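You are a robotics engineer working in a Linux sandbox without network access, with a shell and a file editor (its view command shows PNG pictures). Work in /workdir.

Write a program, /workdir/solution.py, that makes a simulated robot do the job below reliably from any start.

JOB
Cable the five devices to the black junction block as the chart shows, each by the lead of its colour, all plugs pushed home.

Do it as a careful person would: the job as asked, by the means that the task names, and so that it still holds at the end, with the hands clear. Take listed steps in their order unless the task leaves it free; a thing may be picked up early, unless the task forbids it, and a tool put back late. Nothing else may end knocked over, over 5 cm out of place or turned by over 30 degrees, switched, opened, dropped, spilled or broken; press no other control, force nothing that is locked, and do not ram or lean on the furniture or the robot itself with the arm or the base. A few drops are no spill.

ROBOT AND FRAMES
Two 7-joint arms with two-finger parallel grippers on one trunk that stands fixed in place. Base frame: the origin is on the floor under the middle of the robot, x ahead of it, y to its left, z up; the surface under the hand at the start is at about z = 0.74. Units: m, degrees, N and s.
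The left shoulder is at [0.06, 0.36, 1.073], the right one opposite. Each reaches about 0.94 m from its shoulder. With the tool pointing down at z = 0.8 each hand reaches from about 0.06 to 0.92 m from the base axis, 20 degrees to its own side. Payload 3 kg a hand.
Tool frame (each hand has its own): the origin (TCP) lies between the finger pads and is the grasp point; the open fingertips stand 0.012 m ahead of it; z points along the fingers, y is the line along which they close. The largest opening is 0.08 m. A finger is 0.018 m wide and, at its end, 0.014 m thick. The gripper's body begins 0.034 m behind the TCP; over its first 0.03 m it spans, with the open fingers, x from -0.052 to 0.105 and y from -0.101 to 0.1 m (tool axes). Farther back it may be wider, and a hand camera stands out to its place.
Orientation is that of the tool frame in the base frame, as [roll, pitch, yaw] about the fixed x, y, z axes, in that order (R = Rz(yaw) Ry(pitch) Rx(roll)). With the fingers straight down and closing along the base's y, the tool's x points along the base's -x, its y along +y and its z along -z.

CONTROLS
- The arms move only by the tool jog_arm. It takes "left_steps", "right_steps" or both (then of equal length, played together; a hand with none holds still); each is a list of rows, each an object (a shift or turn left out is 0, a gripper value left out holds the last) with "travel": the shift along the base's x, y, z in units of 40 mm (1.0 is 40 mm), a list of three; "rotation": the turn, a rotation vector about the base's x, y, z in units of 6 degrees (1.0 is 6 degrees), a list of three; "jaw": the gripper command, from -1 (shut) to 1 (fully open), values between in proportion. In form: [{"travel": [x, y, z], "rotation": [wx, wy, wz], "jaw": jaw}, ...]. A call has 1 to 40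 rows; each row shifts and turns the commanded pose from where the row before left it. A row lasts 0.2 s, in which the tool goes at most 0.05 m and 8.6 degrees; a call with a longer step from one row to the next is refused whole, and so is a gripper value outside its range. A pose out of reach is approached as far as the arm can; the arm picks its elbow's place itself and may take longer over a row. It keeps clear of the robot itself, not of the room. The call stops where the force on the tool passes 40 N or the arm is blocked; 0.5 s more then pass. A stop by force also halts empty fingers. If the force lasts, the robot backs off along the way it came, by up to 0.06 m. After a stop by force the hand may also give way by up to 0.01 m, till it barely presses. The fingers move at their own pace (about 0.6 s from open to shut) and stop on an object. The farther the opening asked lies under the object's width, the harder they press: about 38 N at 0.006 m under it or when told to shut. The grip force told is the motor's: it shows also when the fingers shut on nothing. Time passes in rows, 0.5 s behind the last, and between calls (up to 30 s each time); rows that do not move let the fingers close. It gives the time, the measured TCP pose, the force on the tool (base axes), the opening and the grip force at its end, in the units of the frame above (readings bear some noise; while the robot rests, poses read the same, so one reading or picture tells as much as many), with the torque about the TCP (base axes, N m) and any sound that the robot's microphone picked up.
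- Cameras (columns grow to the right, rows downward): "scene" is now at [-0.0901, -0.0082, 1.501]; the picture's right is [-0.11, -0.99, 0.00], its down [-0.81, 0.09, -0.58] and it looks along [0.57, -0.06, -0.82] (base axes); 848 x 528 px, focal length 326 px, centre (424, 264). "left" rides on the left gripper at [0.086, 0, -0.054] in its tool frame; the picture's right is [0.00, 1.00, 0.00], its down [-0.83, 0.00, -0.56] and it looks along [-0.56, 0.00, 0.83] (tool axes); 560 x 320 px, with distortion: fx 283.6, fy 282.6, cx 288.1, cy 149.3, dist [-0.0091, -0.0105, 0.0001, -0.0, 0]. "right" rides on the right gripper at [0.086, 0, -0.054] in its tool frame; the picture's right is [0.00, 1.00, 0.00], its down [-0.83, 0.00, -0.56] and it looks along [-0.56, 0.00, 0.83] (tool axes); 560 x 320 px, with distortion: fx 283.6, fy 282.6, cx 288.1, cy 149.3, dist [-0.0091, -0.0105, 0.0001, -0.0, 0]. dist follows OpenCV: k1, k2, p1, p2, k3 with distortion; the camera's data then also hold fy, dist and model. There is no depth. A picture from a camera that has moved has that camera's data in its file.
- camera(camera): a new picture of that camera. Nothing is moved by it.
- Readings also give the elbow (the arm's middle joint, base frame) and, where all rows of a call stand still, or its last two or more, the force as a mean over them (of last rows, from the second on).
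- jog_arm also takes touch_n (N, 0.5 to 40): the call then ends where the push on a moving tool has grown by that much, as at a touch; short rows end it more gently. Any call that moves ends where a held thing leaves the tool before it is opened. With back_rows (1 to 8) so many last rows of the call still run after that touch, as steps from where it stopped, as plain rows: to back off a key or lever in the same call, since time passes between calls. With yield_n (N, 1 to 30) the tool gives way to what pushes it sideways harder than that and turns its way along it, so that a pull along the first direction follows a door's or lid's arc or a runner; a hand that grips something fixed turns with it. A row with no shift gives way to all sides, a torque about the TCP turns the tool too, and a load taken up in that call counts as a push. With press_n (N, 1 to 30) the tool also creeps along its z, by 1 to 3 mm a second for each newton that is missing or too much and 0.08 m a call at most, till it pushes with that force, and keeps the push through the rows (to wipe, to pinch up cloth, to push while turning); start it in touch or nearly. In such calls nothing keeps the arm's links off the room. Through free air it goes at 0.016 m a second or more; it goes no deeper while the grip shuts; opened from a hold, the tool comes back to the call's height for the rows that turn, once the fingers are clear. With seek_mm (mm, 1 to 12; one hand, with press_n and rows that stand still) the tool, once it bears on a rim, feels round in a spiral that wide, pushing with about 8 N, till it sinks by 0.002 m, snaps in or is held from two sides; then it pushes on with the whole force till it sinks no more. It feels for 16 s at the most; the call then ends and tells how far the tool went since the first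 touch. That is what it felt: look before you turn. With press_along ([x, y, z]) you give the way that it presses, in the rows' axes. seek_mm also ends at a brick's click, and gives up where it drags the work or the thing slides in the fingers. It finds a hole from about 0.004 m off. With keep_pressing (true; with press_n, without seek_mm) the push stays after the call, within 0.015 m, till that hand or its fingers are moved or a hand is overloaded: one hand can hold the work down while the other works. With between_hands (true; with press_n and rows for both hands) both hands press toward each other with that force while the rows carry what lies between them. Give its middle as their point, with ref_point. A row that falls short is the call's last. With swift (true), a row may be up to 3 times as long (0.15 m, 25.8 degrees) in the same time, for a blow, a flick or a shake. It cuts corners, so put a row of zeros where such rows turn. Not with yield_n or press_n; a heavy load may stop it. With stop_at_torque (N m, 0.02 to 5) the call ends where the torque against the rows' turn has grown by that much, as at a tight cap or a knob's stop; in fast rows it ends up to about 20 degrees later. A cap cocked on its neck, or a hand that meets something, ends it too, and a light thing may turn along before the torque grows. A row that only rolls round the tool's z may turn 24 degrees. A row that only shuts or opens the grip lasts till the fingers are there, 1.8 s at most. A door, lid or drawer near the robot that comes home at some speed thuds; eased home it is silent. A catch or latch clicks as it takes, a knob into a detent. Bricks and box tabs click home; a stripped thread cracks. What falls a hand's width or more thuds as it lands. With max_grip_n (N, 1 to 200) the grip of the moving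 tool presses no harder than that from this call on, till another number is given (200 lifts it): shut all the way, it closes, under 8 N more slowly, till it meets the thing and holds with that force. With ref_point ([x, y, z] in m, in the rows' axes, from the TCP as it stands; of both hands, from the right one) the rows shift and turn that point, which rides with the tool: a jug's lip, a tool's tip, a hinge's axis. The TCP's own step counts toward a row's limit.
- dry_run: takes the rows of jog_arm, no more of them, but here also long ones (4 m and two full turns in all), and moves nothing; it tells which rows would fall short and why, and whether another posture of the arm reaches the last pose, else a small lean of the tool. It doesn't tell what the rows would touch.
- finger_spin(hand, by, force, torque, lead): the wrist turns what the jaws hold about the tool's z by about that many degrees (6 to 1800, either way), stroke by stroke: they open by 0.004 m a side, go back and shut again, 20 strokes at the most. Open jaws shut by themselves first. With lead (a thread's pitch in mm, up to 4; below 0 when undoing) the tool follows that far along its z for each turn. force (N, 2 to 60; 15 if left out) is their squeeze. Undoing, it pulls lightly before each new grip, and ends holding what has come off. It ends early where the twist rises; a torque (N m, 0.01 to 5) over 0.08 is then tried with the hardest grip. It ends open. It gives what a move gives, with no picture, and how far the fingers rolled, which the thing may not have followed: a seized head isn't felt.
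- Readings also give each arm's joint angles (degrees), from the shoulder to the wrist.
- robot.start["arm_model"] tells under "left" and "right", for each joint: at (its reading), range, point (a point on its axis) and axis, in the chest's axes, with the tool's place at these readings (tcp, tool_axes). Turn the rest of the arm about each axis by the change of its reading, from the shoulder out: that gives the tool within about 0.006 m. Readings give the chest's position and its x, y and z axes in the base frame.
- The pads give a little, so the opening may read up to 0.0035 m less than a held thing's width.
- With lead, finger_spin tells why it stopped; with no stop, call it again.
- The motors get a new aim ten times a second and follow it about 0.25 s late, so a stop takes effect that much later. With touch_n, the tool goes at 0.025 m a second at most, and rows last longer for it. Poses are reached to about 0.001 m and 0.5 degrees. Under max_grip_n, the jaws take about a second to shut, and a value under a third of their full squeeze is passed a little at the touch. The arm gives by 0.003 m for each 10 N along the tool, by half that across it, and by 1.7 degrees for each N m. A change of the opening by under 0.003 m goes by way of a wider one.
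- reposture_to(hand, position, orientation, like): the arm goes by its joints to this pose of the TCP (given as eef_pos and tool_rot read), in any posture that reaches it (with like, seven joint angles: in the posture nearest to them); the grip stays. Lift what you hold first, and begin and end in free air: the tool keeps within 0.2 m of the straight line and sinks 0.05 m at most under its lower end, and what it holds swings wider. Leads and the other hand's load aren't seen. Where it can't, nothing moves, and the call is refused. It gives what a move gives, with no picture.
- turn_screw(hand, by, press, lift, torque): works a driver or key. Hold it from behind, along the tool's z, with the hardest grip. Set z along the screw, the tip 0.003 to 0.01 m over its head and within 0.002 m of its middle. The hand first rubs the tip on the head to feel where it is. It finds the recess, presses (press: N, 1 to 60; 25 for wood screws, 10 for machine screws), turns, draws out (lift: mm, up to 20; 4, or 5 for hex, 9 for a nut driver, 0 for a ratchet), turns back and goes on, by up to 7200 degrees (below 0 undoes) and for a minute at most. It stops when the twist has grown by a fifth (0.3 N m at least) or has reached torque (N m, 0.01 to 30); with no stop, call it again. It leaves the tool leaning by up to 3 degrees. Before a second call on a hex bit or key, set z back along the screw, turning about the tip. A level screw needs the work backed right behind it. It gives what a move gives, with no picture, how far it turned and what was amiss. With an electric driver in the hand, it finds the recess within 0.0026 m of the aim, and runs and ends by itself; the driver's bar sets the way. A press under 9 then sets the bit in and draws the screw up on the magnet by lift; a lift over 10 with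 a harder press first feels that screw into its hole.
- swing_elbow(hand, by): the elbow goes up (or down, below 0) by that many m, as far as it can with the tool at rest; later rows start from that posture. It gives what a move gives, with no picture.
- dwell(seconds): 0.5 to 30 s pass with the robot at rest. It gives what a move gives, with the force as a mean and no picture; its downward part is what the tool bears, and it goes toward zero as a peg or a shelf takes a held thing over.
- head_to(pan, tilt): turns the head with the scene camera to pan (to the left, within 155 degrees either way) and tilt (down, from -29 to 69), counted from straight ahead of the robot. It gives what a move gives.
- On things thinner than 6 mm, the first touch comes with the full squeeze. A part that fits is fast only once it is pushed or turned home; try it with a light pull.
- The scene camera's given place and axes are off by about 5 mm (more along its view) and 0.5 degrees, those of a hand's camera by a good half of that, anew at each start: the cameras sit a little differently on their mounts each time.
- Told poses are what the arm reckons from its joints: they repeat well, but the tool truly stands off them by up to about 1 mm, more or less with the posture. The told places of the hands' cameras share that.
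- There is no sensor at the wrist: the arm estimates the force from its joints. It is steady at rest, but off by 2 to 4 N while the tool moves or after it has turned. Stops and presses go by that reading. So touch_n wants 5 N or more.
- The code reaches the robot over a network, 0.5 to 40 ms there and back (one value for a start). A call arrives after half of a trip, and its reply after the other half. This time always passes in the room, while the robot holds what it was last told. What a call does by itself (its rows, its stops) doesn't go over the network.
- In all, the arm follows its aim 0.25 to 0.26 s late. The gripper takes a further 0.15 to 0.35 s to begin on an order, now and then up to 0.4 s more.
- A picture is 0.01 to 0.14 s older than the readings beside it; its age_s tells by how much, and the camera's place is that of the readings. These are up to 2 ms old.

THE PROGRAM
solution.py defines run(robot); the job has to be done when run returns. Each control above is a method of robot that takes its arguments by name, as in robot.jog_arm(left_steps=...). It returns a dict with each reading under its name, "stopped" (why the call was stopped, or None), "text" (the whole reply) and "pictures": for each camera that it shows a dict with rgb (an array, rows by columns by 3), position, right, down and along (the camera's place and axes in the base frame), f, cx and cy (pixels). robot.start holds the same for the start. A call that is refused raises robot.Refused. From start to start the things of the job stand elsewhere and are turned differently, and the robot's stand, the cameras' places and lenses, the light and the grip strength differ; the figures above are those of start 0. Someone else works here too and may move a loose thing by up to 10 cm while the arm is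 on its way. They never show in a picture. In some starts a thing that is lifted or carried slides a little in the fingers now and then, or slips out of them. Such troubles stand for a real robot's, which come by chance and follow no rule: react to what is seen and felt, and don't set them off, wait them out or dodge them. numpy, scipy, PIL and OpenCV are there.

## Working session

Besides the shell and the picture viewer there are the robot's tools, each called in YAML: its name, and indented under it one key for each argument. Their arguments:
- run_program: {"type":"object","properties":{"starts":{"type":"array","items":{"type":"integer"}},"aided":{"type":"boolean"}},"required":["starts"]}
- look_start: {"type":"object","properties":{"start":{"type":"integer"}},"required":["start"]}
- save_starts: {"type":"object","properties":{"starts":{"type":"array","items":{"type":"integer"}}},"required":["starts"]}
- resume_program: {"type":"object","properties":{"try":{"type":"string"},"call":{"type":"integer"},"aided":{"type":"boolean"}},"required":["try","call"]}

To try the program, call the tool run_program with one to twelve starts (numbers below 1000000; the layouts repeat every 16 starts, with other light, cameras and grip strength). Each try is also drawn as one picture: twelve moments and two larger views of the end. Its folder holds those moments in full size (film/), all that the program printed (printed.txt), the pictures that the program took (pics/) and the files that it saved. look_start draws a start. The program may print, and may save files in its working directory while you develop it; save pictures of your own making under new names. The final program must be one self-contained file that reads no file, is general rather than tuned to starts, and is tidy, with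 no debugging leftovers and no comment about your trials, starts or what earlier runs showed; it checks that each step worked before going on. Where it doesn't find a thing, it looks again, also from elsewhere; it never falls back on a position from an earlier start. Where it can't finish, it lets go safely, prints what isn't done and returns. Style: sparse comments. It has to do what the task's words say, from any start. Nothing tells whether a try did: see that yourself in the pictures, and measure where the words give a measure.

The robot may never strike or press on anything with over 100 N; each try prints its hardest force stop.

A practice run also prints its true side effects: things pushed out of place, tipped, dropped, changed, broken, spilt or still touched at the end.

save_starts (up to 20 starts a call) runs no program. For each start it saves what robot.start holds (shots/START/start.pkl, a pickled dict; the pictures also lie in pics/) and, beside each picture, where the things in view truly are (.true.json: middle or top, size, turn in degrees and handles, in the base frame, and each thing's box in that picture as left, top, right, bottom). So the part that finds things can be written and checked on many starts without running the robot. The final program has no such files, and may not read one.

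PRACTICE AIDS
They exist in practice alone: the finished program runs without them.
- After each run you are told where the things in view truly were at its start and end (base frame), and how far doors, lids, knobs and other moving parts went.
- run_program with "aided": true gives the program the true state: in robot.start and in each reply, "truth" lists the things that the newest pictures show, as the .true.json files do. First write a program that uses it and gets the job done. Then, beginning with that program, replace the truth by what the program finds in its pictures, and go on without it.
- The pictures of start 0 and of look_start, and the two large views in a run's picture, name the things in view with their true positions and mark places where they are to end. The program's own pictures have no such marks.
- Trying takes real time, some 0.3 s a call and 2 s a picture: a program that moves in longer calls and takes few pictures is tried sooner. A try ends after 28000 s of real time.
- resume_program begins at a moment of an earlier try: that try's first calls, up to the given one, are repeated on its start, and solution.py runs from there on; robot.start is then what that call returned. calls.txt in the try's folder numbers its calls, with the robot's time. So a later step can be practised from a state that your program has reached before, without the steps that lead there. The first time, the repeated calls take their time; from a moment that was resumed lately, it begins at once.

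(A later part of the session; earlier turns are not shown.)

run_program:
  starts: [1,2,3,4,5,6,8,9,10,12,13,14]

```text
start 1: the program ran to its end; ended at 23 s after 21 calls; force stops 0; side effects: none; picture: runs/009_start1/film.png
truly, at the start (base frame, m): orange lead middle [0.493, 0.146, 0.747]; orange plug middle [0.46, 0.416, 0.747], turned 5.0 degrees; orange plug middle [0.536, -0.122, 0.747], turned 3.0 degrees; green lead middle [0.289, 0.031, 0.743]; green plug middle [0.297, 0.303, 0.747], turned 178.0 degrees; green plug middle [0.28, -0.241, 0.747], turned 178.0 degrees; purple lead middle [0.372, -0.024, 0.743]; purple plug middle [0.384, 0.248, 0.747], turned 177.0 degrees; purple plug middle [0.36, -0.296, 0.747], turned 177.0 degrees; yellow lead middle [0.488, 0.039, 0.743]; yellow plug middle [0.443, 0.304, 0.748], turned -155.0 degrees; yellow plug middle [0.514, -0.232, 0.747], turned -173.0 degrees; black lead middle [0.366, 0.162, 0.743]; black plug middle [0.39, 0.433, 0.747], turned 175.0 degrees; black plug middle [0.343, -0.109, 0.747], turned 175.0 degrees; cabling chart middle [0.833, 0.157, 0.918], turned -90.0 degrees
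truly, at the end (base frame, m): orange lead middle [0.493, 0.146, 0.747]; orange plug middle [0.46, 0.416, 0.747], turned 5.0 degrees; orange plug middle [0.536, -0.122, 0.747], turned 3.0 degrees; green lead middle [0.289, 0.031, 0.743]; green plug middle [0.297, 0.303, 0.747], turned 178.0 degrees; green plug middle [0.28, -0.241, 0.747], turned 178.0 degrees; purple lead middle [0.372, -0.024, 0.743]; purple plug middle [0.384, 0.248, 0.747], turned 177.0 degrees; purple plug middle [0.36, -0.296, 0.747], turned 177.0 degrees; yellow lead middle [0.488, 0.039, 0.743]; yellow plug middle [0.443, 0.304, 0.748], turned -155.0 degrees; yellow plug middle [0.514, -0.232, 0.747], turned -173.0 degrees; black lead middle [0.366, 0.162, 0.743]; black plug middle [0.39, 0.433, 0.747], turned 175.0 degrees; black plug middle [0.343, -0.109, 0.747], turned 175.0 degrees; cabling chart middle [0.833, 0.157, 0.918], turned -90.0 degrees
True 3.1 [-12.3, -21.7, -19.9, 138.7, -8.2, 62.0, -27.2] [-10.5, -21.7, -21.4, 138.7, -8.8, 61.9, -26.3] None
1.6494256 [0.5526875 0.1021875 0.806    ] 0.0
True 6.9 [3.3, -44.2, 30.4, 149.0, 6.2, 43.1, 28.3] [-10.6, -21.8, -21.4, 138.7, -8.8, 61.9, -26.3] None
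True 10.1 [-4.2, -32.7, -2.5, 151.8, -2.8, 75.9, -5.1] [10.5, -27.1, 13.3, 147.0, 12.2, 74.1, 16.9] None
True 14.2 [15.6, 11.4, -18.3, 146.0, 102.5, 4.5, -103.2] [35.1, 32.0, 14.6, 112.3, -54.5, 31.0, 92.7] None
True 16.5 [32.0, 13.5, -15.8, 141.5, 126.1, -4.0, -109.4] [28.1, 19.4, 6.7, 133.2, -65.6, 17.0, 95.7] None
True 18.4 [47.1, 19.9, -14.0, 132.1, 133.9, -12.3, -101.2] [20.4, 12.4, -4.2, 144.2, -84.1, 5.7, 99.6] None
True 20.4 [51.0, 29.9, -5.5, 114.0, 141.9, -24.1, -99.8] [2.7, 11.4, -5.6, 143.7, -114.4, -2.3, 112.4] None
False 23.2 [-27.3, 9.6, 41.9, 133.2, 164.8, -32.3, -154.2] [24.3, -27.5, -13.4, 160.6, -8.5, 46.4, 18.2] None

start 2: the program ran to its end; ended at 23 s after 21 calls; force stops 0; side effects: none; picture: runs/009_start2/film.png
truly, at the start (base frame, m): orange lead middle [0.536, 0.067, 0.743]; orange plug middle [0.517, 0.337, 0.747], turned -177.0 degrees; orange plug middle [0.56, -0.203, 0.747], turned -177.0 degrees; green lead middle [0.369, -0.121, 0.743]; green plug middle [0.363, 0.151, 0.747], turned -179.0 degrees; green plug middle [0.376, -0.393, 0.747], turned -179.0 degrees; purple lead middle [0.436, -0.019, 0.743]; purple plug middle [0.43, 0.253, 0.747], turned -179.0 degrees; purple plug middle [0.44, -0.291, 0.747], turned -179.0 degrees; yellow lead middle [0.523, -0.107, 0.744]; yellow plug middle [0.546, 0.164, 0.747], turned 172.0 degrees; yellow plug middle [0.505, -0.379, 0.747], turned 176.0 degrees; black lead middle [0.493, -0.032, 0.743]; black plug middle [0.492, 0.24, 0.747], turned -180.0 degrees; black plug middle [0.494, -0.304, 0.747], turned -180.0 degrees; cabling chart middle [0.875, -0.101, 0.918], turned -98.0 degrees
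truly, at the end (base frame, m): orange lead middle [0.536, 0.067, 0.743]; orange plug middle [0.517, 0.337, 0.747], turned -177.0 degrees; orange plug middle [0.56, -0.203, 0.747], turned -177.0 degrees; green lead middle [0.369, -0.121, 0.743]; green plug middle [0.363, 0.151, 0.747], turned -179.0 degrees; green plug middle [0.376, -0.393, 0.747], turned -179.0 degrees; purple lead middle [0.436, -0.019, 0.743]; purple plug middle [0.43, 0.253, 0.747], turned -179.0 degrees; purple plug middle [0.44, -0.291, 0.747], turned -179.0 degrees; yellow lead middle [0.523, -0.107, 0.744]; yellow plug middle [0.546, 0.164, 0.747], turned 172.0 degrees; yellow plug middle [0.505, -0.379, 0.747], turned 176.0 degrees; black lead middle [0.493, -0.032, 0.743]; black plug middle [0.492, 0.24, 0.747], turned -180.0 degrees; black plug middle [0.494, -0.304, 0.747], turned -180.0 degrees
True 3.1 [-5.7, -22.5, -25.8, 138.5, -10.9, 62.3, -24.7] [-12.3, -21.6, -19.9, 138.8, -8.1, 62.0, -27.0] None
1.1153457 [0.5879375 0.00525   0.806    ] 0.0
True 8.3 [4.9, -25.8, 35.4, 134.8, -8.3, 42.1, 45.7] [-12.3, -21.7, -19.8, 138.8, -8.1, 62.0, -26.9] None
True 10.2 [5.7, -25.9, 2.0, 146.5, 3.2, 74.2, 6.2] [3.2, -25.3, 6.2, 146.0, 4.7, 74.2, 6.4] None
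True 12.6 [1.8, 12.4, -3.8, 156.4, -5.6, -12.8, 4.0] [28.4, 26.2, 10.0, 122.4, -57.4, 21.8, 88.8] None
True 13.9 [45.5, 15.6, -23.5, 152.4, 20.8, -9.4, 2.7] [21.1, 17.3, -0.3, 137.3, -70.9, 8.2, 89.7] None
True 15.4 [77.1, 25.5, -39.7, 141.8, 29.0, 0.0, 13.7] [13.6, 14.8, -12.5, 141.3, -93.2, -2.2, 95.9] None
True 16.6 [91.0, 38.3, -45.9, 125.5, 31.4, 13.2, 25.6] [-16.2, 16.8, -0.8, 136.8, -115.0, -7.7, 99.8] None
True 22.7 [106.1, 26.1, -142.9, 138.6, 17.4, 63.6, -47.7] [-57.8, -22.0, 22.4, 138.7, 9.3, 62.0, -41.3] None

start 3: the program ran to its end; ended at 22 s after 21 calls; force stops 0; side effects: none; picture: runs/009_start3/film.png
truly, at the start (base frame, m): orange lead middle [0.464, 0.106, 0.745]; orange plug middle [0.498, 0.373, 0.748], turned 171.0 degrees; orange plug middle [0.5, -0.156, 0.748], turned -158.0 degrees; green lead middle [0.335, -0.075, 0.743]; green plug middle [0.313, 0.196, 0.747], turned -175.0 degrees; green plug middle [0.358, -0.346, 0.747], turned -175.0 degrees; purple lead middle [0.463, -0.046, 0.743]; purple plug middle [0.515, 0.221, 0.748], turned 169.0 degrees; purple plug middle [0.411, -0.313, 0.748], turned 168.0 degrees; yellow lead middle [0.47, 0.011, 0.745]; yellow plug middle [0.452, 0.281, 0.748], turned -179.0 degrees; yellow plug middle [0.526, -0.253, 0.748], turned -162.0 degrees; black lead middle [0.363, 0.125, 0.745]; black plug middle [0.322, 0.394, 0.747], turned -175.0 degrees; black plug middle [0.429, -0.138, 0.747], turned -166.0 degrees; cabling chart middle [0.813, -0.038, 0.918], turned -99.0 degrees
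truly, at the end (base frame, m): orange lead middle [0.464, 0.106, 0.745]; orange plug middle [0.498, 0.373, 0.748], turned 171.0 degrees; orange plug middle [0.5, -0.156, 0.748], turned -158.0 degrees; green lead middle [0.335, -0.075, 0.743]; green plug middle [0.313, 0.196, 0.747], turned -175.0 degrees; green plug middle [0.358, -0.346, 0.747], turned -175.0 degrees; purple lead middle [0.463, -0.046, 0.743]; purple plug middle [0.515, 0.221, 0.748], turned 169.0 degrees; purple plug middle [0.411, -0.313, 0.748], turned 168.0 degrees; yellow lead middle [0.47, 0.011, 0.745]; yellow plug middle [0.452, 0.281, 0.748], turned -179.0 degrees; yellow plug middle [0.526, -0.253, 0.748], turned -162.0 degrees; black lead middle [0.363, 0.125, 0.745]; black plug middle [0.322, 0.394, 0.747], turned -175.0 degrees; black plug middle [0.429, -0.138, 0.747], turned -166.0 degrees
True 2.7 [-11.6, -21.7, -20.6, 138.7, -8.5, 62.0, -26.9] [-7.6, -22.3, -24.2, 138.6, -10.0, 62.3, -25.5] None
1.8815205 [0.56436702 0.10213659 0.806     ] -1.5
True 6.5 [3.2, -41.6, 29.5, 147.9, 4.4, 41.6, 28.3] [-7.6, -22.3, -24.2, 138.6, -10.1, 62.2, -25.4] None
True 9.0 [-4.0, -30.5, -2.6, 150.2, -2.7, 75.3, -4.7] [12.8, -24.7, 10.8, 145.4, 10.4, 73.3, 17.8] None
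True 12.9 [5.8, 12.3, -7.9, 144.3, 98.6, 2.2, -99.8] [37.9, 32.6, 10.8, 111.1, -51.5, 29.4, 89.9] None
True 15.1 [24.2, 14.5, -8.2, 139.7, 123.0, -5.6, -107.4] [31.2, 20.2, 2.9, 131.9, -61.7, 15.9, 92.0] None
True 16.4 [42.6, 20.5, -9.5, 131.2, 129.4, -12.8, -97.8] [24.6, 13.5, -8.8, 142.8, -80.9, 4.7, 96.4] None
True 18.3 [43.6, 30.3, 2.3, 113.8, 133.6, -25.4, -94.0] [10.9, 13.2, -13.8, 141.5, -113.4, -4.1, 112.4] None
False 21.6 [-16.2, 11.2, 32.0, 130.2, 164.7, -32.6, -153.1] [15.3, -24.9, -4.0, 159.2, -2.3, 45.4, 13.2] None

start 4: the program ran to its end; ended at 23 s after 21 calls; force stops 0; side effects: none; picture: runs/009_start4/film.png
truly, at the start (base frame, m): orange lead middle [0.593, 0.141, 0.743]; orange plug middle [0.567, 0.412, 0.747], turned -177.0 degrees; orange plug middle [0.607, -0.13, 0.747], turned -174.0 degrees; green lead middle [0.389, -0.019, 0.743]; green plug middle [0.385, 0.253, 0.747], turned -179.0 degrees; green plug middle [0.394, -0.291, 0.747], turned -179.0 degrees; purple lead middle [0.509, 0.081, 0.744]; purple plug middle [0.592, 0.335, 0.748], turned 160.0 degrees; purple plug middle [0.486, -0.186, 0.747], turned -179.0 degrees; yellow lead middle [0.557, 0.049, 0.743]; yellow plug middle [0.538, 0.32, 0.747], turned 176.0 degrees; yellow plug middle [0.578, -0.223, 0.747], turned -177.0 degrees; black lead middle [0.463, -0.002, 0.743]; black plug middle [0.477, 0.27, 0.747], turned 177.0 degrees; black plug middle [0.449, -0.273, 0.747], turned 177.0 degrees; cabling chart middle [0.9, -0.04, 0.918], turned -99.0 degrees
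truly, at the end (base frame, m): orange lead middle [0.593, 0.141, 0.743]; orange plug middle [0.567, 0.412, 0.747], turned -177.0 degrees; orange plug middle [0.607, -0.13, 0.747], turned -174.0 degrees; green lead middle [0.389, -0.019, 0.743]; green plug middle [0.385, 0.253, 0.747], turned -179.0 degrees; green plug middle [0.394, -0.291, 0.747], turned -179.0 degrees; purple lead middle [0.509, 0.081, 0.744]; purple plug middle [0.592, 0.335, 0.748], turned 160.0 degrees; purple plug middle [0.486, -0.186, 0.747], turned -179.0 degrees; yellow lead middle [0.557, 0.049, 0.743]; yellow plug middle [0.538, 0.32, 0.747], turned 176.0 degrees; yellow plug middle [0.578, -0.223, 0.747], turned -177.0 degrees; black lead middle [0.463, -0.002, 0.743]; black plug middle [0.477, 0.27, 0.747], turned 177.0 degrees; black plug middle [0.449, -0.273, 0.747], turned 177.0 degrees
True 2.5 [-10.4, -21.9, -21.8, 138.7, -8.9, 62.1, -26.6] [-11.9, -21.6, -20.4, 138.6, -8.2, 62.0, -26.9] None
1.3851566 [0.6525625 0.05225   0.806    ] 0.0
True 7.4 [-0.5, -20.4, 32.1, 132.2, -9.6, 38.2, 38.8] [-11.9, -21.5, -20.3, 138.6, -8.3, 62.0, -26.8] None
True 10.3 [-3.0, -14.4, 3.9, 135.9, 1.2, 73.6, 0.3] [6.1, -12.3, 7.5, 133.7, 5.3, 73.2, 10.8] None
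True 12.8 [-15.4, 18.7, 11.1, 144.2, 10.9, -6.8, -16.6] [37.2, 35.4, 2.2, 106.8, -41.7, 24.6, 75.0] None
True 15.0 [25.1, 19.7, -11.8, 143.0, 20.0, -6.0, -5.4] [29.9, 25.3, -5.0, 125.7, -48.5, 10.9, 72.5] None
True 16.9 [57.2, 26.4, -30.1, 135.6, 23.3, 0.5, 8.8] [20.3, 20.6, -11.5, 135.8, -53.7, 0.2, 64.2] None
True 18.9 [73.5, 36.3, -37.3, 122.3, 22.6, 10.6, 23.6] [-3.5, 19.3, -3.9, 140.1, -51.7, -5.3, 45.5] None
True 23.3 [32.8, -41.0, -57.5, 136.6, -35.5, 72.3, -5.0] [-36.6, -20.3, 2.6, 138.8, 1.2, 61.5, -34.8] None

start 5: the program ran to its end; ended at 22 s after 21 calls; force stops 0; side effects: none; picture: runs/009_start5/film.png
truly, at the start (base frame, m): orange lead middle [0.457, 0.09, 0.745]; orange plug middle [0.515, 0.348, 0.747], turned -174.0 degrees; orange plug middle [0.408, -0.169, 0.747], turned -174.0 degrees; green lead middle [0.281, 0.101, 0.743]; green plug middle [0.279, 0.373, 0.747], turned -180.0 degrees; green plug middle [0.283, -0.171, 0.747], turned -180.0 degrees; purple lead middle [0.371, -0.019, 0.743]; purple plug middle [0.361, 0.253, 0.747], turned -178.0 degrees; purple plug middle [0.381, -0.291, 0.747], turned -178.0 degrees; yellow lead middle [0.454, 0.114, 0.743]; yellow plug middle [0.409, 0.369, 0.747], turned 166.0 degrees; yellow plug middle [0.509, -0.141, 0.747], turned 173.0 degrees; black lead middle [0.335, 0.062, 0.743]; black plug middle [0.323, 0.334, 0.747], turned -178.0 degrees; black plug middle [0.346, -0.21, 0.747], turned -178.0 degrees; cabling chart middle [0.802, 0.029, 0.918], turned -100.0 degrees
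truly, at the end (base frame, m): orange lead middle [0.457, 0.09, 0.745]; orange plug middle [0.515, 0.348, 0.747], turned -174.0 degrees; orange plug middle [0.408, -0.169, 0.747], turned -174.0 degrees; green lead middle [0.281, 0.101, 0.743]; green plug middle [0.279, 0.373, 0.747], turned -180.0 degrees; green plug middle [0.283, -0.171, 0.747], turned -180.0 degrees; purple lead middle [0.371, -0.019, 0.743]; purple plug middle [0.361, 0.253, 0.747], turned -178.0 degrees; purple plug middle [0.381, -0.291, 0.747], turned -178.0 degrees; yellow lead middle [0.454, 0.114, 0.743]; yellow plug middle [0.409, 0.369, 0.747], turned 166.0 degrees; yellow plug middle [0.509, -0.141, 0.747], turned 173.0 degrees; black lead middle [0.335, 0.062, 0.743]; black plug middle [0.323, 0.334, 0.747], turned -178.0 degrees; black plug middle [0.346, -0.21, 0.747], turned -178.0 degrees
True 3.3 [-12.4, -21.8, -19.9, 138.8, -8.2, 62.0, -27.1] [-11.5, -21.5, -20.5, 138.6, -8.3, 61.8, -26.6] None
1.7395661 [0.54674806 0.10259796 0.806     ] -1.5
True 7.2 [3.8, -45.3, 30.5, 149.7, 6.7, 43.1, 27.9] [-11.5, -21.6, -20.5, 138.6, -8.4, 61.8, -26.6] None
True 10.4 [-4.3, -34.1, -2.7, 152.7, -3.0, 76.2, -5.0] [10.0, -28.1, 14.3, 147.6, 12.7, 74.5, 16.7] None
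True 13.8 [20.6, 11.0, -23.3, 147.1, 102.7, 4.9, -103.4] [34.1, 31.8, 16.3, 112.9, -56.2, 31.5, 94.5] None
True 15.9 [35.9, 12.8, -19.5, 143.0, 125.2, -3.4, -107.9] [26.4, 18.7, 8.7, 134.0, -66.7, 17.4, 96.8] None
True 17.2 [49.6, 19.3, -15.7, 133.4, 133.5, -11.7, -99.8] [18.7, 11.8, -2.2, 144.7, -86.7, 6.1, 102.4] None
True 19.1 [52.3, 29.1, -6.8, 115.5, 142.4, -23.1, -99.8] [1.8, 10.7, -4.3, 145.0, -113.4, -1.6, 111.5] None
False 22.5 [-29.1, 9.1, 43.9, 134.0, 164.7, -32.6, -153.7] [20.6, -27.8, -9.4, 161.2, -5.9, 46.4, 16.5] None

start 6: the program ran to its end; ended at 26 s after 21 calls; force stops 0; side effects: none; picture: runs/009_start6/film.png
truly, at the start (base frame, m): orange lead middle [0.515, -0.053, 0.743]; orange plug middle [0.5, 0.218, 0.747], turned 178.0 degrees; orange plug middle [0.527, -0.325, 0.747], turned 179.0 degrees; green lead middle [0.368, -0.156, 0.743]; green plug middle [0.302, 0.106, 0.747], turned -176.0 degrees; green plug middle [0.43, -0.419, 0.747], turned -168.0 degrees; purple lead middle [0.497, -0.202, 0.744]; purple plug middle [0.53, 0.068, 0.747], turned 164.0 degrees; purple plug middle [0.492, -0.474, 0.747], turned 180.0 degrees; yellow lead middle [0.467, -0.115, 0.743]; yellow plug middle [0.46, 0.157, 0.747], turned -179.0 degrees; yellow plug middle [0.475, -0.387, 0.747], turned -179.0 degrees; black lead middle [0.351, 0.029, 0.745]; black plug middle [0.335, 0.299, 0.747], turned -177.0 degrees; black plug middle [0.323, -0.239, 0.747], turned 170.0 degrees; cabling chart middle [0.772, -0.145, 0.918], turned -94.0 degrees
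truly, at the end (base frame, m): orange lead middle [0.515, -0.053, 0.743]; orange plug middle [0.5, 0.218, 0.747], turned 178.0 degrees; orange plug middle [0.527, -0.325, 0.747], turned 179.0 degrees; green lead middle [0.368, -0.156, 0.743]; green plug middle [0.302, 0.106, 0.747], turned -176.0 degrees; green plug middle [0.43, -0.419, 0.747], turned -168.0 degrees; purple lead middle [0.497, -0.202, 0.744]; purple plug middle [0.53, 0.068, 0.747], turned 164.0 degrees; purple plug middle [0.492, -0.474, 0.747], turned 180.0 degrees; yellow lead middle [0.467, -0.115, 0.743]; yellow plug middle [0.46, 0.157, 0.747], turned -179.0 degrees; yellow plug middle [0.475, -0.387, 0.747], turned -179.0 degrees; black lead middle [0.351, 0.029, 0.745]; black plug middle [0.335, 0.299, 0.747], turned -177.0 degrees; black plug middle [0.323, -0.239, 0.747], turned 170.0 degrees
True 3.7 [6.7, -25.7, -37.0, 138.4, -17.0, 63.6, -19.8] [-17.8, -20.9, -14.8, 138.7, -5.9, 61.7, -28.8] None
1.2447569 [ 0.5526875 -0.0505625  0.806    ] 0.0
True 9.0 [15.6, -21.0, 33.3, 130.5, -17.0, 46.9, 59.0] [-17.8, -20.9, -14.8, 138.8, -5.9, 61.7, -28.8] None
True 11.7 [18.2, -30.0, -0.7, 149.8, 4.4, 74.5, 16.1] [-5.2, -33.6, 6.2, 152.3, 3.6, 76.2, -1.6] None
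True 14.8 [-3.3, 11.5, -1.4, 143.7, -115.8, -2.3, 111.6] [15.9, 20.1, 18.7, 132.9, -69.7, 20.2, 97.4] None
True 16.9 [9.5, 12.0, 5.0, 144.5, -88.1, 6.8, 100.7] [7.1, 12.2, 7.7, 144.2, -89.8, 7.4, 102.4] None
True 18.2 [18.2, 18.3, 14.1, 135.2, -70.7, 17.5, 97.5] [-8.1, 11.7, 1.8, 143.3, -118.6, -2.6, 112.7] None
True 19.5 [24.2, 29.4, 22.4, 118.5, -62.7, 30.3, 96.7] [-45.1, 16.1, 19.2, 139.5, -124.3, -6.8, 97.8] None
True 25.5 [-20.0, -20.9, -12.7, 138.8, -5.0, 61.6, -29.3] [-134.3, 57.4, 116.9, 134.6, -49.3, 83.8, 6.0] None

start 8: the program ran to its end; ended at 25 s after 21 calls; force stops 0; side effects: none; picture: runs/009_start8/film.png
truly, at the start (base frame, m): orange lead middle [0.471, 0.007, 0.744]; orange plug middle [0.451, 0.277, 0.747], turned -178.0 degrees; orange plug middle [0.475, -0.265, 0.747], turned 180.0 degrees; green lead middle [0.297, -0.179, 0.743]; green plug middle [0.279, 0.093, 0.747], turned -176.0 degrees; green plug middle [0.315, -0.45, 0.747], turned -176.0 degrees; purple lead middle [0.344, -0.149, 0.743]; purple plug middle [0.318, 0.122, 0.747], turned -174.0 degrees; purple plug middle [0.371, -0.42, 0.747], turned -174.0 degrees; yellow lead middle [0.524, 0.012, 0.743]; yellow plug middle [0.517, 0.284, 0.747], turned -179.0 degrees; yellow plug middle [0.53, -0.26, 0.747], turned -179.0 degrees; black lead middle [0.457, -0.078, 0.743]; black plug middle [0.396, 0.184, 0.747], turned -171.0 degrees; black plug middle [0.519, -0.34, 0.747], turned -179.0 degrees; cabling chart middle [0.817, -0.09, 0.918], turned -99.0 degrees
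truly, at the end (base frame, m): orange lead middle [0.471, 0.007, 0.744]; orange plug middle [0.451, 0.277, 0.747], turned -178.0 degrees; orange plug middle [0.475, -0.265, 0.747], turned 180.0 degrees; green lead middle [0.297, -0.179, 0.743]; green plug middle [0.279, 0.093, 0.747], turned -176.0 degrees; green plug middle [0.315, -0.45, 0.747], turned -176.0 degrees; purple lead middle [0.344, -0.149, 0.743]; purple plug middle [0.318, 0.122, 0.747], turned -174.0 degrees; purple plug middle [0.371, -0.42, 0.747], turned -174.0 degrees; yellow lead middle [0.524, 0.012, 0.743]; yellow plug middle [0.517, 0.284, 0.747], turned -179.0 degrees; yellow plug middle [0.53, -0.26, 0.747], turned -179.0 degrees; black lead middle [0.457, -0.078, 0.743]; black plug middle [0.396, 0.184, 0.747], turned -171.0 degrees; black plug middle [0.519, -0.34, 0.747], turned -179.0 degrees
True 3.7 [-7.2, -22.2, -24.3, 138.4, -10.1, 62.3, -25.3] [-13.8, -21.4, -18.4, 138.6, -7.5, 62.0, -27.4] None
1.7138579 [ 0.54877631 -0.0443805   0.806     ] -1.5
True 8.9 [2.4, -27.1, 44.5, 132.2, -6.0, 45.6, 51.1] [-13.8, -21.4, -18.4, 138.6, -7.5, 62.0, -27.4] None
True 10.8 [8.5, -31.6, 7.4, 150.8, 8.5, 75.1, 11.1] [-1.5, -34.3, 3.8, 153.0, 2.5, 76.2, 0.3] None
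True 14.5 [-27.3, 11.3, 21.2, 146.1, -112.4, 1.6, 105.0] [17.6, 20.1, 17.8, 132.8, -69.5, 19.9, 98.1] None
True 16.0 [-15.1, 12.9, 28.9, 145.4, -91.5, 11.1, 101.1] [8.7, 12.0, 6.8, 144.6, -88.8, 7.5, 102.4] None
True 17.4 [-5.0, 21.6, 37.4, 135.4, -79.2, 24.4, 101.3] [-6.4, 11.2, 1.2, 143.7, -120.3, -2.2, 115.7] None
True 18.5 [7.8, 34.1, 40.2, 118.6, -73.8, 38.1, 101.9] [-45.7, 15.7, 20.9, 139.7, -128.4, -6.3, 102.9] None
True 25.0 [-37.1, -20.6, 3.4, 138.9, 1.3, 61.6, -34.5] [-132.7, 60.0, 116.6, 134.4, -50.9, 86.0, 7.5] None

start 9: the program ran to its end; ended at 21 s after 21 calls; force stops 0; side effects: none; picture: runs/009_start9/film.png
truly, at the start (base frame, m): orange lead middle [0.487, 0.094, 0.744]; orange plug middle [0.466, 0.358, 0.747], turned 171.0 degrees; orange plug middle [0.523, -0.17, 0.747], turned 177.0 degrees; green lead middle [0.297, -0.105, 0.743]; green plug middle [0.276, 0.16, 0.747], turned 170.0 degrees; green plug middle [0.345, -0.37, 0.747], turned -179.0 degrees; purple lead middle [0.408, 0.048, 0.743]; purple plug middle [0.422, 0.32, 0.747], turned 177.0 degrees; purple plug middle [0.394, -0.223, 0.747], turned 177.0 degrees; yellow lead middle [0.491, -0.111, 0.743]; yellow plug middle [0.517, 0.159, 0.747], turned 176.0 degrees; yellow plug middle [0.475, -0.382, 0.747], turned 176.0 degrees; black lead middle [0.323, 0.01, 0.744]; black plug middle [0.299, 0.281, 0.747], turned -174.0 degrees; black plug middle [0.317, -0.261, 0.748], turned 170.0 degrees; cabling chart middle [0.829, 0.13, 0.918], turned -111.0 degrees
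truly, at the end (base frame, m): orange lead middle [0.487, 0.094, 0.744]; orange plug middle [0.466, 0.358, 0.747], turned 171.0 degrees; orange plug middle [0.523, -0.17, 0.747], turned 177.0 degrees; green lead middle [0.297, -0.105, 0.743]; green plug middle [0.276, 0.16, 0.747], turned 170.0 degrees; green plug middle [0.345, -0.37, 0.747], turned -179.0 degrees; purple lead middle [0.408, 0.048, 0.743]; purple plug middle [0.422, 0.32, 0.747], turned 177.0 degrees; purple plug middle [0.394, -0.223, 0.747], turned 177.0 degrees; yellow lead middle [0.491, -0.111, 0.743]; yellow plug middle [0.517, 0.159, 0.747], turned 176.0 degrees; yellow plug middle [0.475, -0.382, 0.747], turned 176.0 degrees; black lead middle [0.323, 0.01, 0.744]; black plug middle [0.299, 0.281, 0.747], turned -174.0 degrees; black plug middle [0.317, -0.261, 0.748], turned 170.0 degrees; cabling chart middle [0.829, 0.13, 0.918], turned -111.0 degrees
True 2.3 [-10.8, -21.7, -21.4, 138.7, -8.8, 62.0, -26.7] [-7.2, -22.3, -24.7, 138.5, -10.0, 62.4, -25.6] None
1.5275588 [0.54536395 0.04974108 0.806     ] -1.5
True 6.6 [3.4, -40.1, 36.1, 144.4, 4.2, 43.5, 35.5] [-7.3, -22.4, -24.4, 138.6, -10.2, 62.3, -25.3] None
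True 8.7 [0.5, -34.8, 0.9, 153.2, 1.3, 76.5, 0.8] [10.3, -31.6, 7.2, 150.8, 7.8, 75.3, 13.0] None
True 12.8 [20.8, 10.8, -15.7, 145.8, 114.9, 0.6, -108.9] [30.8, 26.6, 14.3, 121.5, -60.0, 25.9, 96.0] None
True 14.8 [41.5, 15.3, -18.5, 138.7, 135.7, -7.0, -112.2] [23.3, 15.4, 5.4, 139.3, -72.8, 13.2, 98.2] None
True 16.1 [50.7, 23.0, -11.7, 126.5, 139.1, -16.6, -101.2] [14.1, 10.7, -5.6, 146.0, -97.1, 2.6, 105.4] None
True 18.2 [54.1, 34.4, -4.3, 106.0, 144.5, -28.6, -99.2] [-17.1, 11.8, 7.2, 142.4, -129.5, -3.6, 119.7] None
False 21.2 [-2.7, 10.2, 27.1, 131.1, 164.8, -32.5, -144.0] [15.2, -30.2, -12.4, 162.1, -8.2, 47.8, 10.0] None

start 10: the program ran to its end; ended at 20 s after 21 calls; force stops 0; side effects: none; picture: runs/009_start10/film.png
truly, at the start (base frame, m): orange lead middle [0.501, -0.045, 0.746]; orange plug middle [0.509, 0.228, 0.747], turned 176.0 degrees; orange plug middle [0.502, -0.317, 0.747], turned -179.0 degrees; green lead middle [0.305, 0.048, 0.743]; green plug middle [0.303, 0.32, 0.747], turned -180.0 degrees; green plug middle [0.307, -0.224, 0.747], turned -180.0 degrees; purple lead middle [0.375, -0.008, 0.743]; purple plug middle [0.396, 0.263, 0.747], turned 176.0 degrees; purple plug middle [0.354, -0.279, 0.747], turned 176.0 degrees; yellow lead middle [0.507, 0.059, 0.743]; yellow plug middle [0.527, 0.329, 0.747], turned 180.0 degrees; yellow plug middle [0.481, -0.211, 0.747], turned 178.0 degrees; black lead middle [0.414, 0.101, 0.743]; black plug middle [0.426, 0.373, 0.747], turned 178.0 degrees; black plug middle [0.403, -0.171, 0.747], turned 178.0 degrees; cabling chart middle [0.836, 0.113, 0.918], turned -79.0 degrees
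truly, at the end (base frame, m): orange lead middle [0.501, -0.045, 0.746]; orange plug middle [0.509, 0.228, 0.747], turned 176.0 degrees; orange plug middle [0.502, -0.317, 0.747], turned -179.0 degrees; green lead middle [0.305, 0.048, 0.743]; green plug middle [0.303, 0.32, 0.747], turned -180.0 degrees; green plug middle [0.307, -0.224, 0.747], turned -180.0 degrees; purple lead middle [0.375, -0.008, 0.743]; purple plug middle [0.396, 0.263, 0.747], turned 176.0 degrees; purple plug middle [0.354, -0.279, 0.747], turned 176.0 degrees; yellow lead middle [0.507, 0.059, 0.743]; yellow plug middle [0.527, 0.329, 0.747], turned 180.0 degrees; yellow plug middle [0.481, -0.211, 0.747], turned 178.0 degrees; black lead middle [0.414, 0.101, 0.743]; black plug middle [0.426, 0.373, 0.747], turned 178.0 degrees; black plug middle [0.403, -0.171, 0.747], turned 178.0 degrees; cabling chart middle [0.836, 0.113, 0.918], turned -79.0 degrees
True 2.7 [-12.4, -21.5, -19.8, 138.6, -8.1, 62.0, -27.2] [-5.9, -22.6, -25.8, 138.6, -10.8, 62.4, -24.8] None
1.7007124 [0.5585625 0.09925   0.806    ] 0.0
True 6.6 [2.8, -42.8, 30.7, 148.3, 5.6, 42.0, 28.6] [-5.9, -22.7, -25.8, 138.7, -10.9, 62.3, -24.7] None
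True 9.1 [-4.3, -31.8, -2.0, 151.1, -2.4, 75.6, -4.8] [15.6, -25.8, 8.2, 146.5, 9.6, 73.1, 18.7] None
True 12.6 [10.3, 11.7, -12.5, 145.1, 101.5, 3.1, -102.2] [39.7, 31.7, 9.1, 112.2, -50.9, 29.0, 90.4] None
True 14.0 [28.6, 14.1, -12.2, 140.2, 126.1, -5.1, -109.6] [33.3, 19.3, 0.5, 133.3, -62.6, 14.9, 93.0] None
True 15.3 [44.9, 20.6, -11.4, 130.8, 133.2, -13.2, -100.7] [26.6, 13.1, -11.1, 143.5, -82.7, 4.1, 97.9] None
True 16.8 [49.1, 30.5, -4.0, 112.6, 141.7, -24.7, -100.7] [7.3, 12.4, -10.8, 142.5, -113.8, -3.9, 111.7] None
False 19.5 [-22.1, 10.9, 38.4, 131.4, 163.8, -32.5, -151.6] [16.8, -26.0, -5.7, 159.8, -3.6, 46.2, 14.2] None

start 12: the program ran to its end; ended at 22 s after 21 calls; force stops 0; side effects: none; picture: runs/009_start12/film.png
truly, at the start (base frame, m): orange lead middle [0.551, 0.056, 0.744]; orange plug middle [0.503, 0.319, 0.747], turned -176.0 degrees; orange plug middle [0.642, -0.199, 0.747], turned -163.0 degrees; green lead middle [0.41, -0.088, 0.743]; green plug middle [0.404, 0.184, 0.747], turned -179.0 degrees; green plug middle [0.416, -0.36, 0.747], turned -179.0 degrees; purple lead middle [0.489, -0.131, 0.745]; purple plug middle [0.426, 0.133, 0.748], turned -162.0 degrees; purple plug middle [0.529, -0.4, 0.747], turned -176.0 degrees; yellow lead middle [0.59, -0.005, 0.743]; yellow plug middle [0.563, 0.265, 0.747], turned -174.0 degrees; yellow plug middle [0.616, -0.276, 0.747], turned -174.0 degrees; black lead middle [0.466, -0.041, 0.743]; black plug middle [0.44, 0.23, 0.747], turned -174.0 degrees; black plug middle [0.493, -0.312, 0.747], turned -174.0 degrees; cabling chart middle [0.915, -0.073, 0.918], turned -82.0 degrees
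truly, at the end (base frame, m): orange lead middle [0.551, 0.056, 0.744]; orange plug middle [0.503, 0.319, 0.747], turned -176.0 degrees; orange plug middle [0.642, -0.199, 0.747], turned -163.0 degrees; green lead middle [0.41, -0.088, 0.743]; green plug middle [0.404, 0.184, 0.747], turned -179.0 degrees; green plug middle [0.416, -0.36, 0.747], turned -179.0 degrees; purple lead middle [0.489, -0.131, 0.745]; purple plug middle [0.426, 0.133, 0.748], turned -162.0 degrees; purple plug middle [0.529, -0.4, 0.747], turned -176.0 degrees; yellow lead middle [0.59, -0.005, 0.743]; yellow plug middle [0.563, 0.265, 0.747], turned -174.0 degrees; yellow plug middle [0.616, -0.276, 0.747], turned -174.0 degrees; black lead middle [0.466, -0.041, 0.743]; black plug middle [0.44, 0.23, 0.747], turned -174.0 degrees; black plug middle [0.493, -0.312, 0.747], turned -174.0 degrees
True 2.5 [-7.4, -22.4, -24.6, 138.6, -10.1, 62.4, -25.8] [-7.2, -22.3, -24.6, 138.7, -10.2, 62.2, -25.3] None
1.6925925 [0.66004098 0.05261517 0.806     ] -1.5
True 7.7 [2.1, -18.5, 29.3, 131.2, -12.2, 38.1, 40.4] [-7.2, -22.4, -24.5, 138.7, -10.3, 62.2, -25.2] None
True 10.8 [-1.0, -13.4, 2.0, 135.1, 0.5, 73.1, 0.5] [10.4, -10.8, 3.4, 132.4, 4.3, 73.1, 11.9] None
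True 13.2 [-14.8, 19.5, 11.0, 142.6, 13.2, -5.7, -18.6] [42.0, 36.1, -3.3, 106.1, -35.3, 23.1, 70.5] None
True 14.7 [25.0, 20.5, -12.1, 141.4, 19.6, -4.9, -5.4] [34.6, 26.2, -9.8, 125.5, -41.4, 8.9, 66.3] None
True 15.9 [55.8, 27.1, -29.3, 134.2, 21.9, 1.1, 10.0] [22.6, 21.6, -13.3, 136.0, -44.7, -1.0, 55.8] None
True 17.8 [72.3, 36.7, -36.8, 121.2, 23.2, 10.9, 22.6] [-2.2, 19.8, -3.9, 139.8, -44.5, -5.0, 39.7] None
True 22.2 [31.6, -39.9, -56.8, 136.5, -34.5, 71.8, -5.9] [-35.3, -20.1, 1.4, 138.7, 0.5, 61.4, -34.0] None

start 13: the program ran to its end; ended at 22 s after 21 calls; force stops 0; side effects: none; picture: runs/009_start13/film.png
truly, at the start (base frame, m): orange lead middle [0.463, -0.017, 0.743]; orange plug middle [0.454, 0.255, 0.747], turned -179.0 degrees; orange plug middle [0.481, -0.288, 0.747], turned -175.0 degrees; green lead middle [0.359, -0.201, 0.743]; green plug middle [0.357, 0.071, 0.747], turned -179.0 degrees; green plug middle [0.362, -0.473, 0.747], turned -179.0 degrees; purple lead middle [0.544, -0.021, 0.743]; purple plug middle [0.5, 0.245, 0.747], turned -177.0 degrees; purple plug middle [0.568, -0.288, 0.747], turned 175.0 degrees; yellow lead middle [0.531, -0.176, 0.744]; yellow plug middle [0.548, 0.094, 0.747], turned -178.0 degrees; yellow plug middle [0.523, -0.446, 0.747], turned -177.0 degrees; black lead middle [0.437, -0.191, 0.743]; black plug middle [0.405, 0.079, 0.747], turned -173.0 degrees; black plug middle [0.475, -0.461, 0.747], turned -171.0 degrees
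truly, at the end (base frame, m): orange lead middle [0.463, -0.017, 0.743]; orange plug middle [0.454, 0.255, 0.747], turned -179.0 degrees; orange plug middle [0.481, -0.288, 0.747], turned -175.0 degrees; green lead middle [0.359, -0.201, 0.743]; green plug middle [0.357, 0.071, 0.747], turned -179.0 degrees; green plug middle [0.362, -0.473, 0.747], turned -179.0 degrees; purple lead middle [0.544, -0.021, 0.743]; purple plug middle [0.5, 0.245, 0.747], turned -177.0 degrees; purple plug middle [0.568, -0.288, 0.747], turned 175.0 degrees; yellow lead middle [0.531, -0.176, 0.744]; yellow plug middle [0.548, 0.094, 0.747], turned -178.0 degrees; yellow plug middle [0.523, -0.446, 0.747], turned -177.0 degrees; black lead middle [0.437, -0.191, 0.743]; black plug middle [0.405, 0.079, 0.747], turned -173.0 degrees; black plug middle [0.475, -0.461, 0.747], turned -171.0 degrees; cabling chart middle [0.83, -0.035, 0.918], turned -90.0 degrees
True 3.1 [7.5, -26.2, -37.8, 138.4, -17.3, 63.9, -19.4] [-12.4, -21.7, -19.9, 138.7, -8.1, 61.9, -27.2] None
1.5451758 [ 0.602625 -0.047625  0.806   ] 0.0
True 8.7 [17.6, -13.5, 27.8, 125.3, -22.9, 46.0, 59.3] [-12.4, -21.7, -19.9, 138.7, -8.1, 62.0, -27.2] None
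True 11.4 [18.0, -20.9, -2.7, 142.2, 3.1, 73.0, 14.4] [0.0, -23.5, 1.6, 144.5, 1.1, 73.9, 1.0] None
True 13.8 [24.7, 15.0, -23.7, 152.0, -26.8, -10.7, 30.3] [26.8, 23.6, 5.3, 126.8, -58.8, 16.8, 86.5] None
True 16.0 [54.6, 19.2, -34.1, 147.0, -13.8, -5.2, 37.9] [19.4, 16.9, -6.0, 138.7, -72.8, 3.9, 86.0] None
True 18.0 [70.8, 26.8, -35.7, 135.3, -2.1, 3.6, 43.0] [10.8, 16.9, -17.6, 139.3, -93.7, -7.2, 90.2] None
True 20.0 [76.2, 36.3, -32.8, 117.0, 0.9, 15.8, 50.4] [-8.3, 20.6, -16.1, 133.2, -106.2, -15.2, 87.4] None
False 22.3 [73.2, 23.0, -33.3, 130.4, -0.4, 17.0, 43.7] [39.0, 26.7, -59.7, 129.3, -124.4, -33.0, 118.0] None

start 14: the program ran to its end; ended at 22 s after 21 calls; force stops 0; side effects: none; picture: runs/009_start14/film.png
truly, at the start (base frame, m): orange lead middle [0.487, -0.09, 0.744]; orange plug middle [0.501, 0.181, 0.748], turned 177.0 degrees; orange plug middle [0.469, -0.362, 0.747], turned 177.0 degrees; green lead middle [0.287, -0.022, 0.743]; green plug middle [0.294, 0.25, 0.747], turned 179.0 degrees; green plug middle [0.281, -0.294, 0.747], turned 179.0 degrees; purple lead middle [0.5, 0.095, 0.743]; purple plug middle [0.471, 0.365, 0.747], turned -172.0 degrees; purple plug middle [0.527, -0.175, 0.747], turned -174.0 degrees; yellow lead middle [0.438, 0.01, 0.743]; yellow plug middle [0.402, 0.275, 0.75], turned -161.0 degrees; yellow plug middle [0.419, -0.26, 0.747], turned 174.0 degrees; black lead middle [0.368, 0.133, 0.743]; black plug middle [0.408, 0.402, 0.747], turned 171.0 degrees; black plug middle [0.328, -0.136, 0.747], turned 172.0 degrees; cabling chart middle [0.823, 0.069, 0.918], turned -108.0 degrees
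truly, at the end (base frame, m): orange lead middle [0.487, -0.09, 0.744]; orange plug middle [0.501, 0.181, 0.748], turned 177.0 degrees; orange plug middle [0.469, -0.362, 0.747], turned 177.0 degrees; green lead middle [0.287, -0.022, 0.743]; green plug middle [0.294, 0.25, 0.747], turned 179.0 degrees; green plug middle [0.281, -0.294, 0.747], turned 179.0 degrees; purple lead middle [0.5, 0.095, 0.743]; purple plug middle [0.471, 0.365, 0.747], turned -172.0 degrees; purple plug middle [0.527, -0.175, 0.747], turned -174.0 degrees; yellow lead middle [0.438, 0.01, 0.743]; yellow plug middle [0.402, 0.275, 0.75], turned -161.0 degrees; yellow plug middle [0.419, -0.26, 0.747], turned 174.0 degrees; black lead middle [0.368, 0.133, 0.743]; black plug middle [0.408, 0.402, 0.747], turned 171.0 degrees; black plug middle [0.328, -0.136, 0.747], turned 172.0 degrees; cabling chart middle [0.823, 0.069, 0.918], turned -108.0 degrees
True 3.3 [-13.4, -21.3, -18.8, 138.5, -7.7, 62.0, -27.4] [-11.9, -21.7, -20.4, 138.8, -8.4, 62.0, -26.8] None
2.06868 [0.5585625 0.0493125 0.806    ] 0.0
True 8.0 [1.3, -38.3, 36.8, 143.3, 4.9, 42.2, 34.0] [-11.9, -21.7, -20.3, 138.8, -8.4, 62.0, -26.8] None
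True 10.3 [-1.7, -32.2, 3.2, 151.3, 2.0, 75.9, 0.3] [6.4, -29.3, 10.0, 148.9, 8.7, 74.8, 11.1] None
True 13.4 [2.4, 12.0, 2.8, 143.1, 113.9, -3.0, -109.5] [29.2, 27.7, 15.5, 119.9, -59.3, 26.7, 94.3] None
True 15.5 [34.8, 16.5, -12.7, 136.0, 136.2, -8.3, -114.3] [21.6, 16.6, 6.5, 137.6, -72.0, 13.4, 96.7] None
True 17.4 [48.5, 23.9, -10.4, 124.9, 138.4, -16.5, -101.4] [12.9, 12.0, -4.5, 144.4, -94.3, 2.7, 102.5] None
True 18.7 [51.3, 35.5, -2.6, 103.8, 144.3, -29.2, -100.9] [-14.3, 12.9, 3.6, 141.5, -121.4, -4.3, 111.3] None
False 22.3 [6.2, 12.5, 19.0, 127.8, 164.6, -32.5, -143.1] [0.8, -27.4, 2.8, 160.3, 1.9, 47.1, 1.9] None
```

```bash
cd /workdir; ls -ld --time-style=full-iso runs/*; cat runs/*_start12/printed.txt runs/*_start8/printed.txt
```

```text
drwxr-xr-x 3 agent agent 4096 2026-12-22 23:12:48.699245108 +0000 runs/002_start1
drwxr-xr-x 4 agent agent 4096 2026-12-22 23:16:03.011254397 +0000 runs/003_start0
drwxr-xr-x 4 agent agent 4096 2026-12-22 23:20:23.551266853 +0000 runs/004_start0
drwxr-xr-x 4 agent agent 4096 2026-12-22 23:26:41.039284899 +0000 runs/005_start0
drwxr-xr-x 4 agent agent 4096 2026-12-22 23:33:02.415303131 +0000 runs/006_start0
drwxr-xr-x 4 agent agent 4096 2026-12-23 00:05:30.043396240 +0000 runs/007_start0
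drwxr-xr-x 4 agent agent 4096 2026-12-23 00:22:01.255443626 +0000 runs/008_start0
drwxr-xr-x 4 agent agent 4096 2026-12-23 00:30:36.931468279 +0000 runs/009_start1
drwxr-xr-x 4 agent agent 4096 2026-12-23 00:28:54.615463387 +0000 runs/009_start10
drwxr-xr-x 4 agent agent 4096 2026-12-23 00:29:00.131463651 +0000 runs/009_start12
drwxr-xr-x 4 agent agent 4096 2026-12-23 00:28:56.975463500 +0000 runs/009_start13
drwxr-xr-x 4 agent agent 4096 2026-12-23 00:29:44.691465781 +0000 runs/009_start14
drwxr-xr-x 4 agent agent 4096 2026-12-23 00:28:54.707463392 +0000 runs/009_start2
drwxr-xr-x 4 agent agent 4096 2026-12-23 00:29:56.423466342 +0000 runs/009_start3
drwxr-xr-x 4 agent agent 4096 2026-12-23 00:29:50.903466078 +0000 runs/009_start4
drwxr-xr-x 4 agent agent 4096 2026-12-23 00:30:45.191468674 +0000 runs/009_start5
drwxr-xr-x 4 agent agent 4096 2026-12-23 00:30:36.495468258 +0000 runs/009_start6
drwxr-xr-x 4 agent agent 4096 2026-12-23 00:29:44.103465753 +0000 runs/009_start8
drwxr-xr-x 4 agent agent 4096 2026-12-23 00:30:26.347467773 +0000 runs/009_start9
True 2.5 [-7.4, -22.4, -24.6, 138.6, -10.1, 62.4, -25.8] [-7.2, -22.3, -24.6, 138.7, -10.2, 62.2, -25.3] None
1.6925925 [0.66004098 0.05261517 0.806     ] -1.5
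True 7.7 [2.1, -18.5, 29.3, 131.2, -12.2, 38.1, 40.4] [-7.2, -22.4, -24.5, 138.7, -10.3, 62.2, -25.2] None
True 10.8 [-1.0, -13.4, 2.0, 135.1, 0.5, 73.1, 0.5] [10.4, -10.8, 3.4, 132.4, 4.3, 73.1, 11.9] None
True 13.2 [-14.8, 19.5, 11.0, 142.6, 13.2, -5.7, -18.6] [42.0, 36.1, -3.3, 106.1, -35.3, 23.1, 70.5] None
True 14.7 [25.0, 20.5, -12.1, 141.4, 19.6, -4.9, -5.4] [34.6, 26.2, -9.8, 125.5, -41.4, 8.9, 66.3] None
True 15.9 [55.8, 27.1, -29.3, 134.2, 21.9, 1.1, 10.0] [22.6, 21.6, -13.3, 136.0, -44.7, -1.0, 55.8] None
True 17.8 [72.3, 36.7, -36.8, 121.2, 23.2, 10.9, 22.6] [-2.2, 19.8, -3.9, 139.8, -44.5, -5.0, 39.7] None
True 22.2 [31.6, -39.9, -56.8, 136.5, -34.5, 71.8, -5.9] [-35.3, -20.1, 1.4, 138.7, 0.5, 61.4, -34.0] None
True 3.7 [-7.2, -22.2, -24.3, 138.4, -10.1, 62.3, -25.3] [-13.8, -21.4, -18.4, 138.6, -7.5, 62.0, -27.4] None
1.7138579 [ 0.54877631 -0.0443805   0.806     ] -1.5
True 8.9 [2.4, -27.1, 44.5, 132.2, -6.0, 45.6, 51.1] [-13.8, -21.4, -18.4, 138.6, -7.5, 62.0, -27.4] None
True 10.8 [8.5, -31.6, 7.4, 150.8, 8.5, 75.1, 11.1] [-1.5, -34.3, 3.8, 153.0, 2.5, 76.2, 0.3] None
True 14.5 [-27.3, 11.3, 21.2, 146.1, -112.4, 1.6, 105.0] [17.6, 20.1, 17.8, 132.8, -69.5, 19.9, 98.1] None
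True 16.0 [-15.1, 12.9, 28.9, 145.4, -91.5, 11.1, 101.1] [8.7, 12.0, 6.8, 144.6, -88.8, 7.5, 102.4] None
True 17.4 [-5.0, 21.6, 37.4, 135.4, -79.2, 24.4, 101.3] [-6.4, 11.2, 1.2, 143.7, -120.3, -2.2, 115.7] None
True 18.5 [7.8, 34.1, 40.2, 118.6, -73.8, 38.1, 101.9] [-45.7, 15.7, 20.9, 139.7, -128.4, -6.3, 102.9] None
True 25.0 [-37.1, -20.6, 3.4, 138.9, 1.3, 61.6, -34.5] [-132.7, 60.0, 116.6, 134.4, -50.9, 86.0, 7.5] None
```

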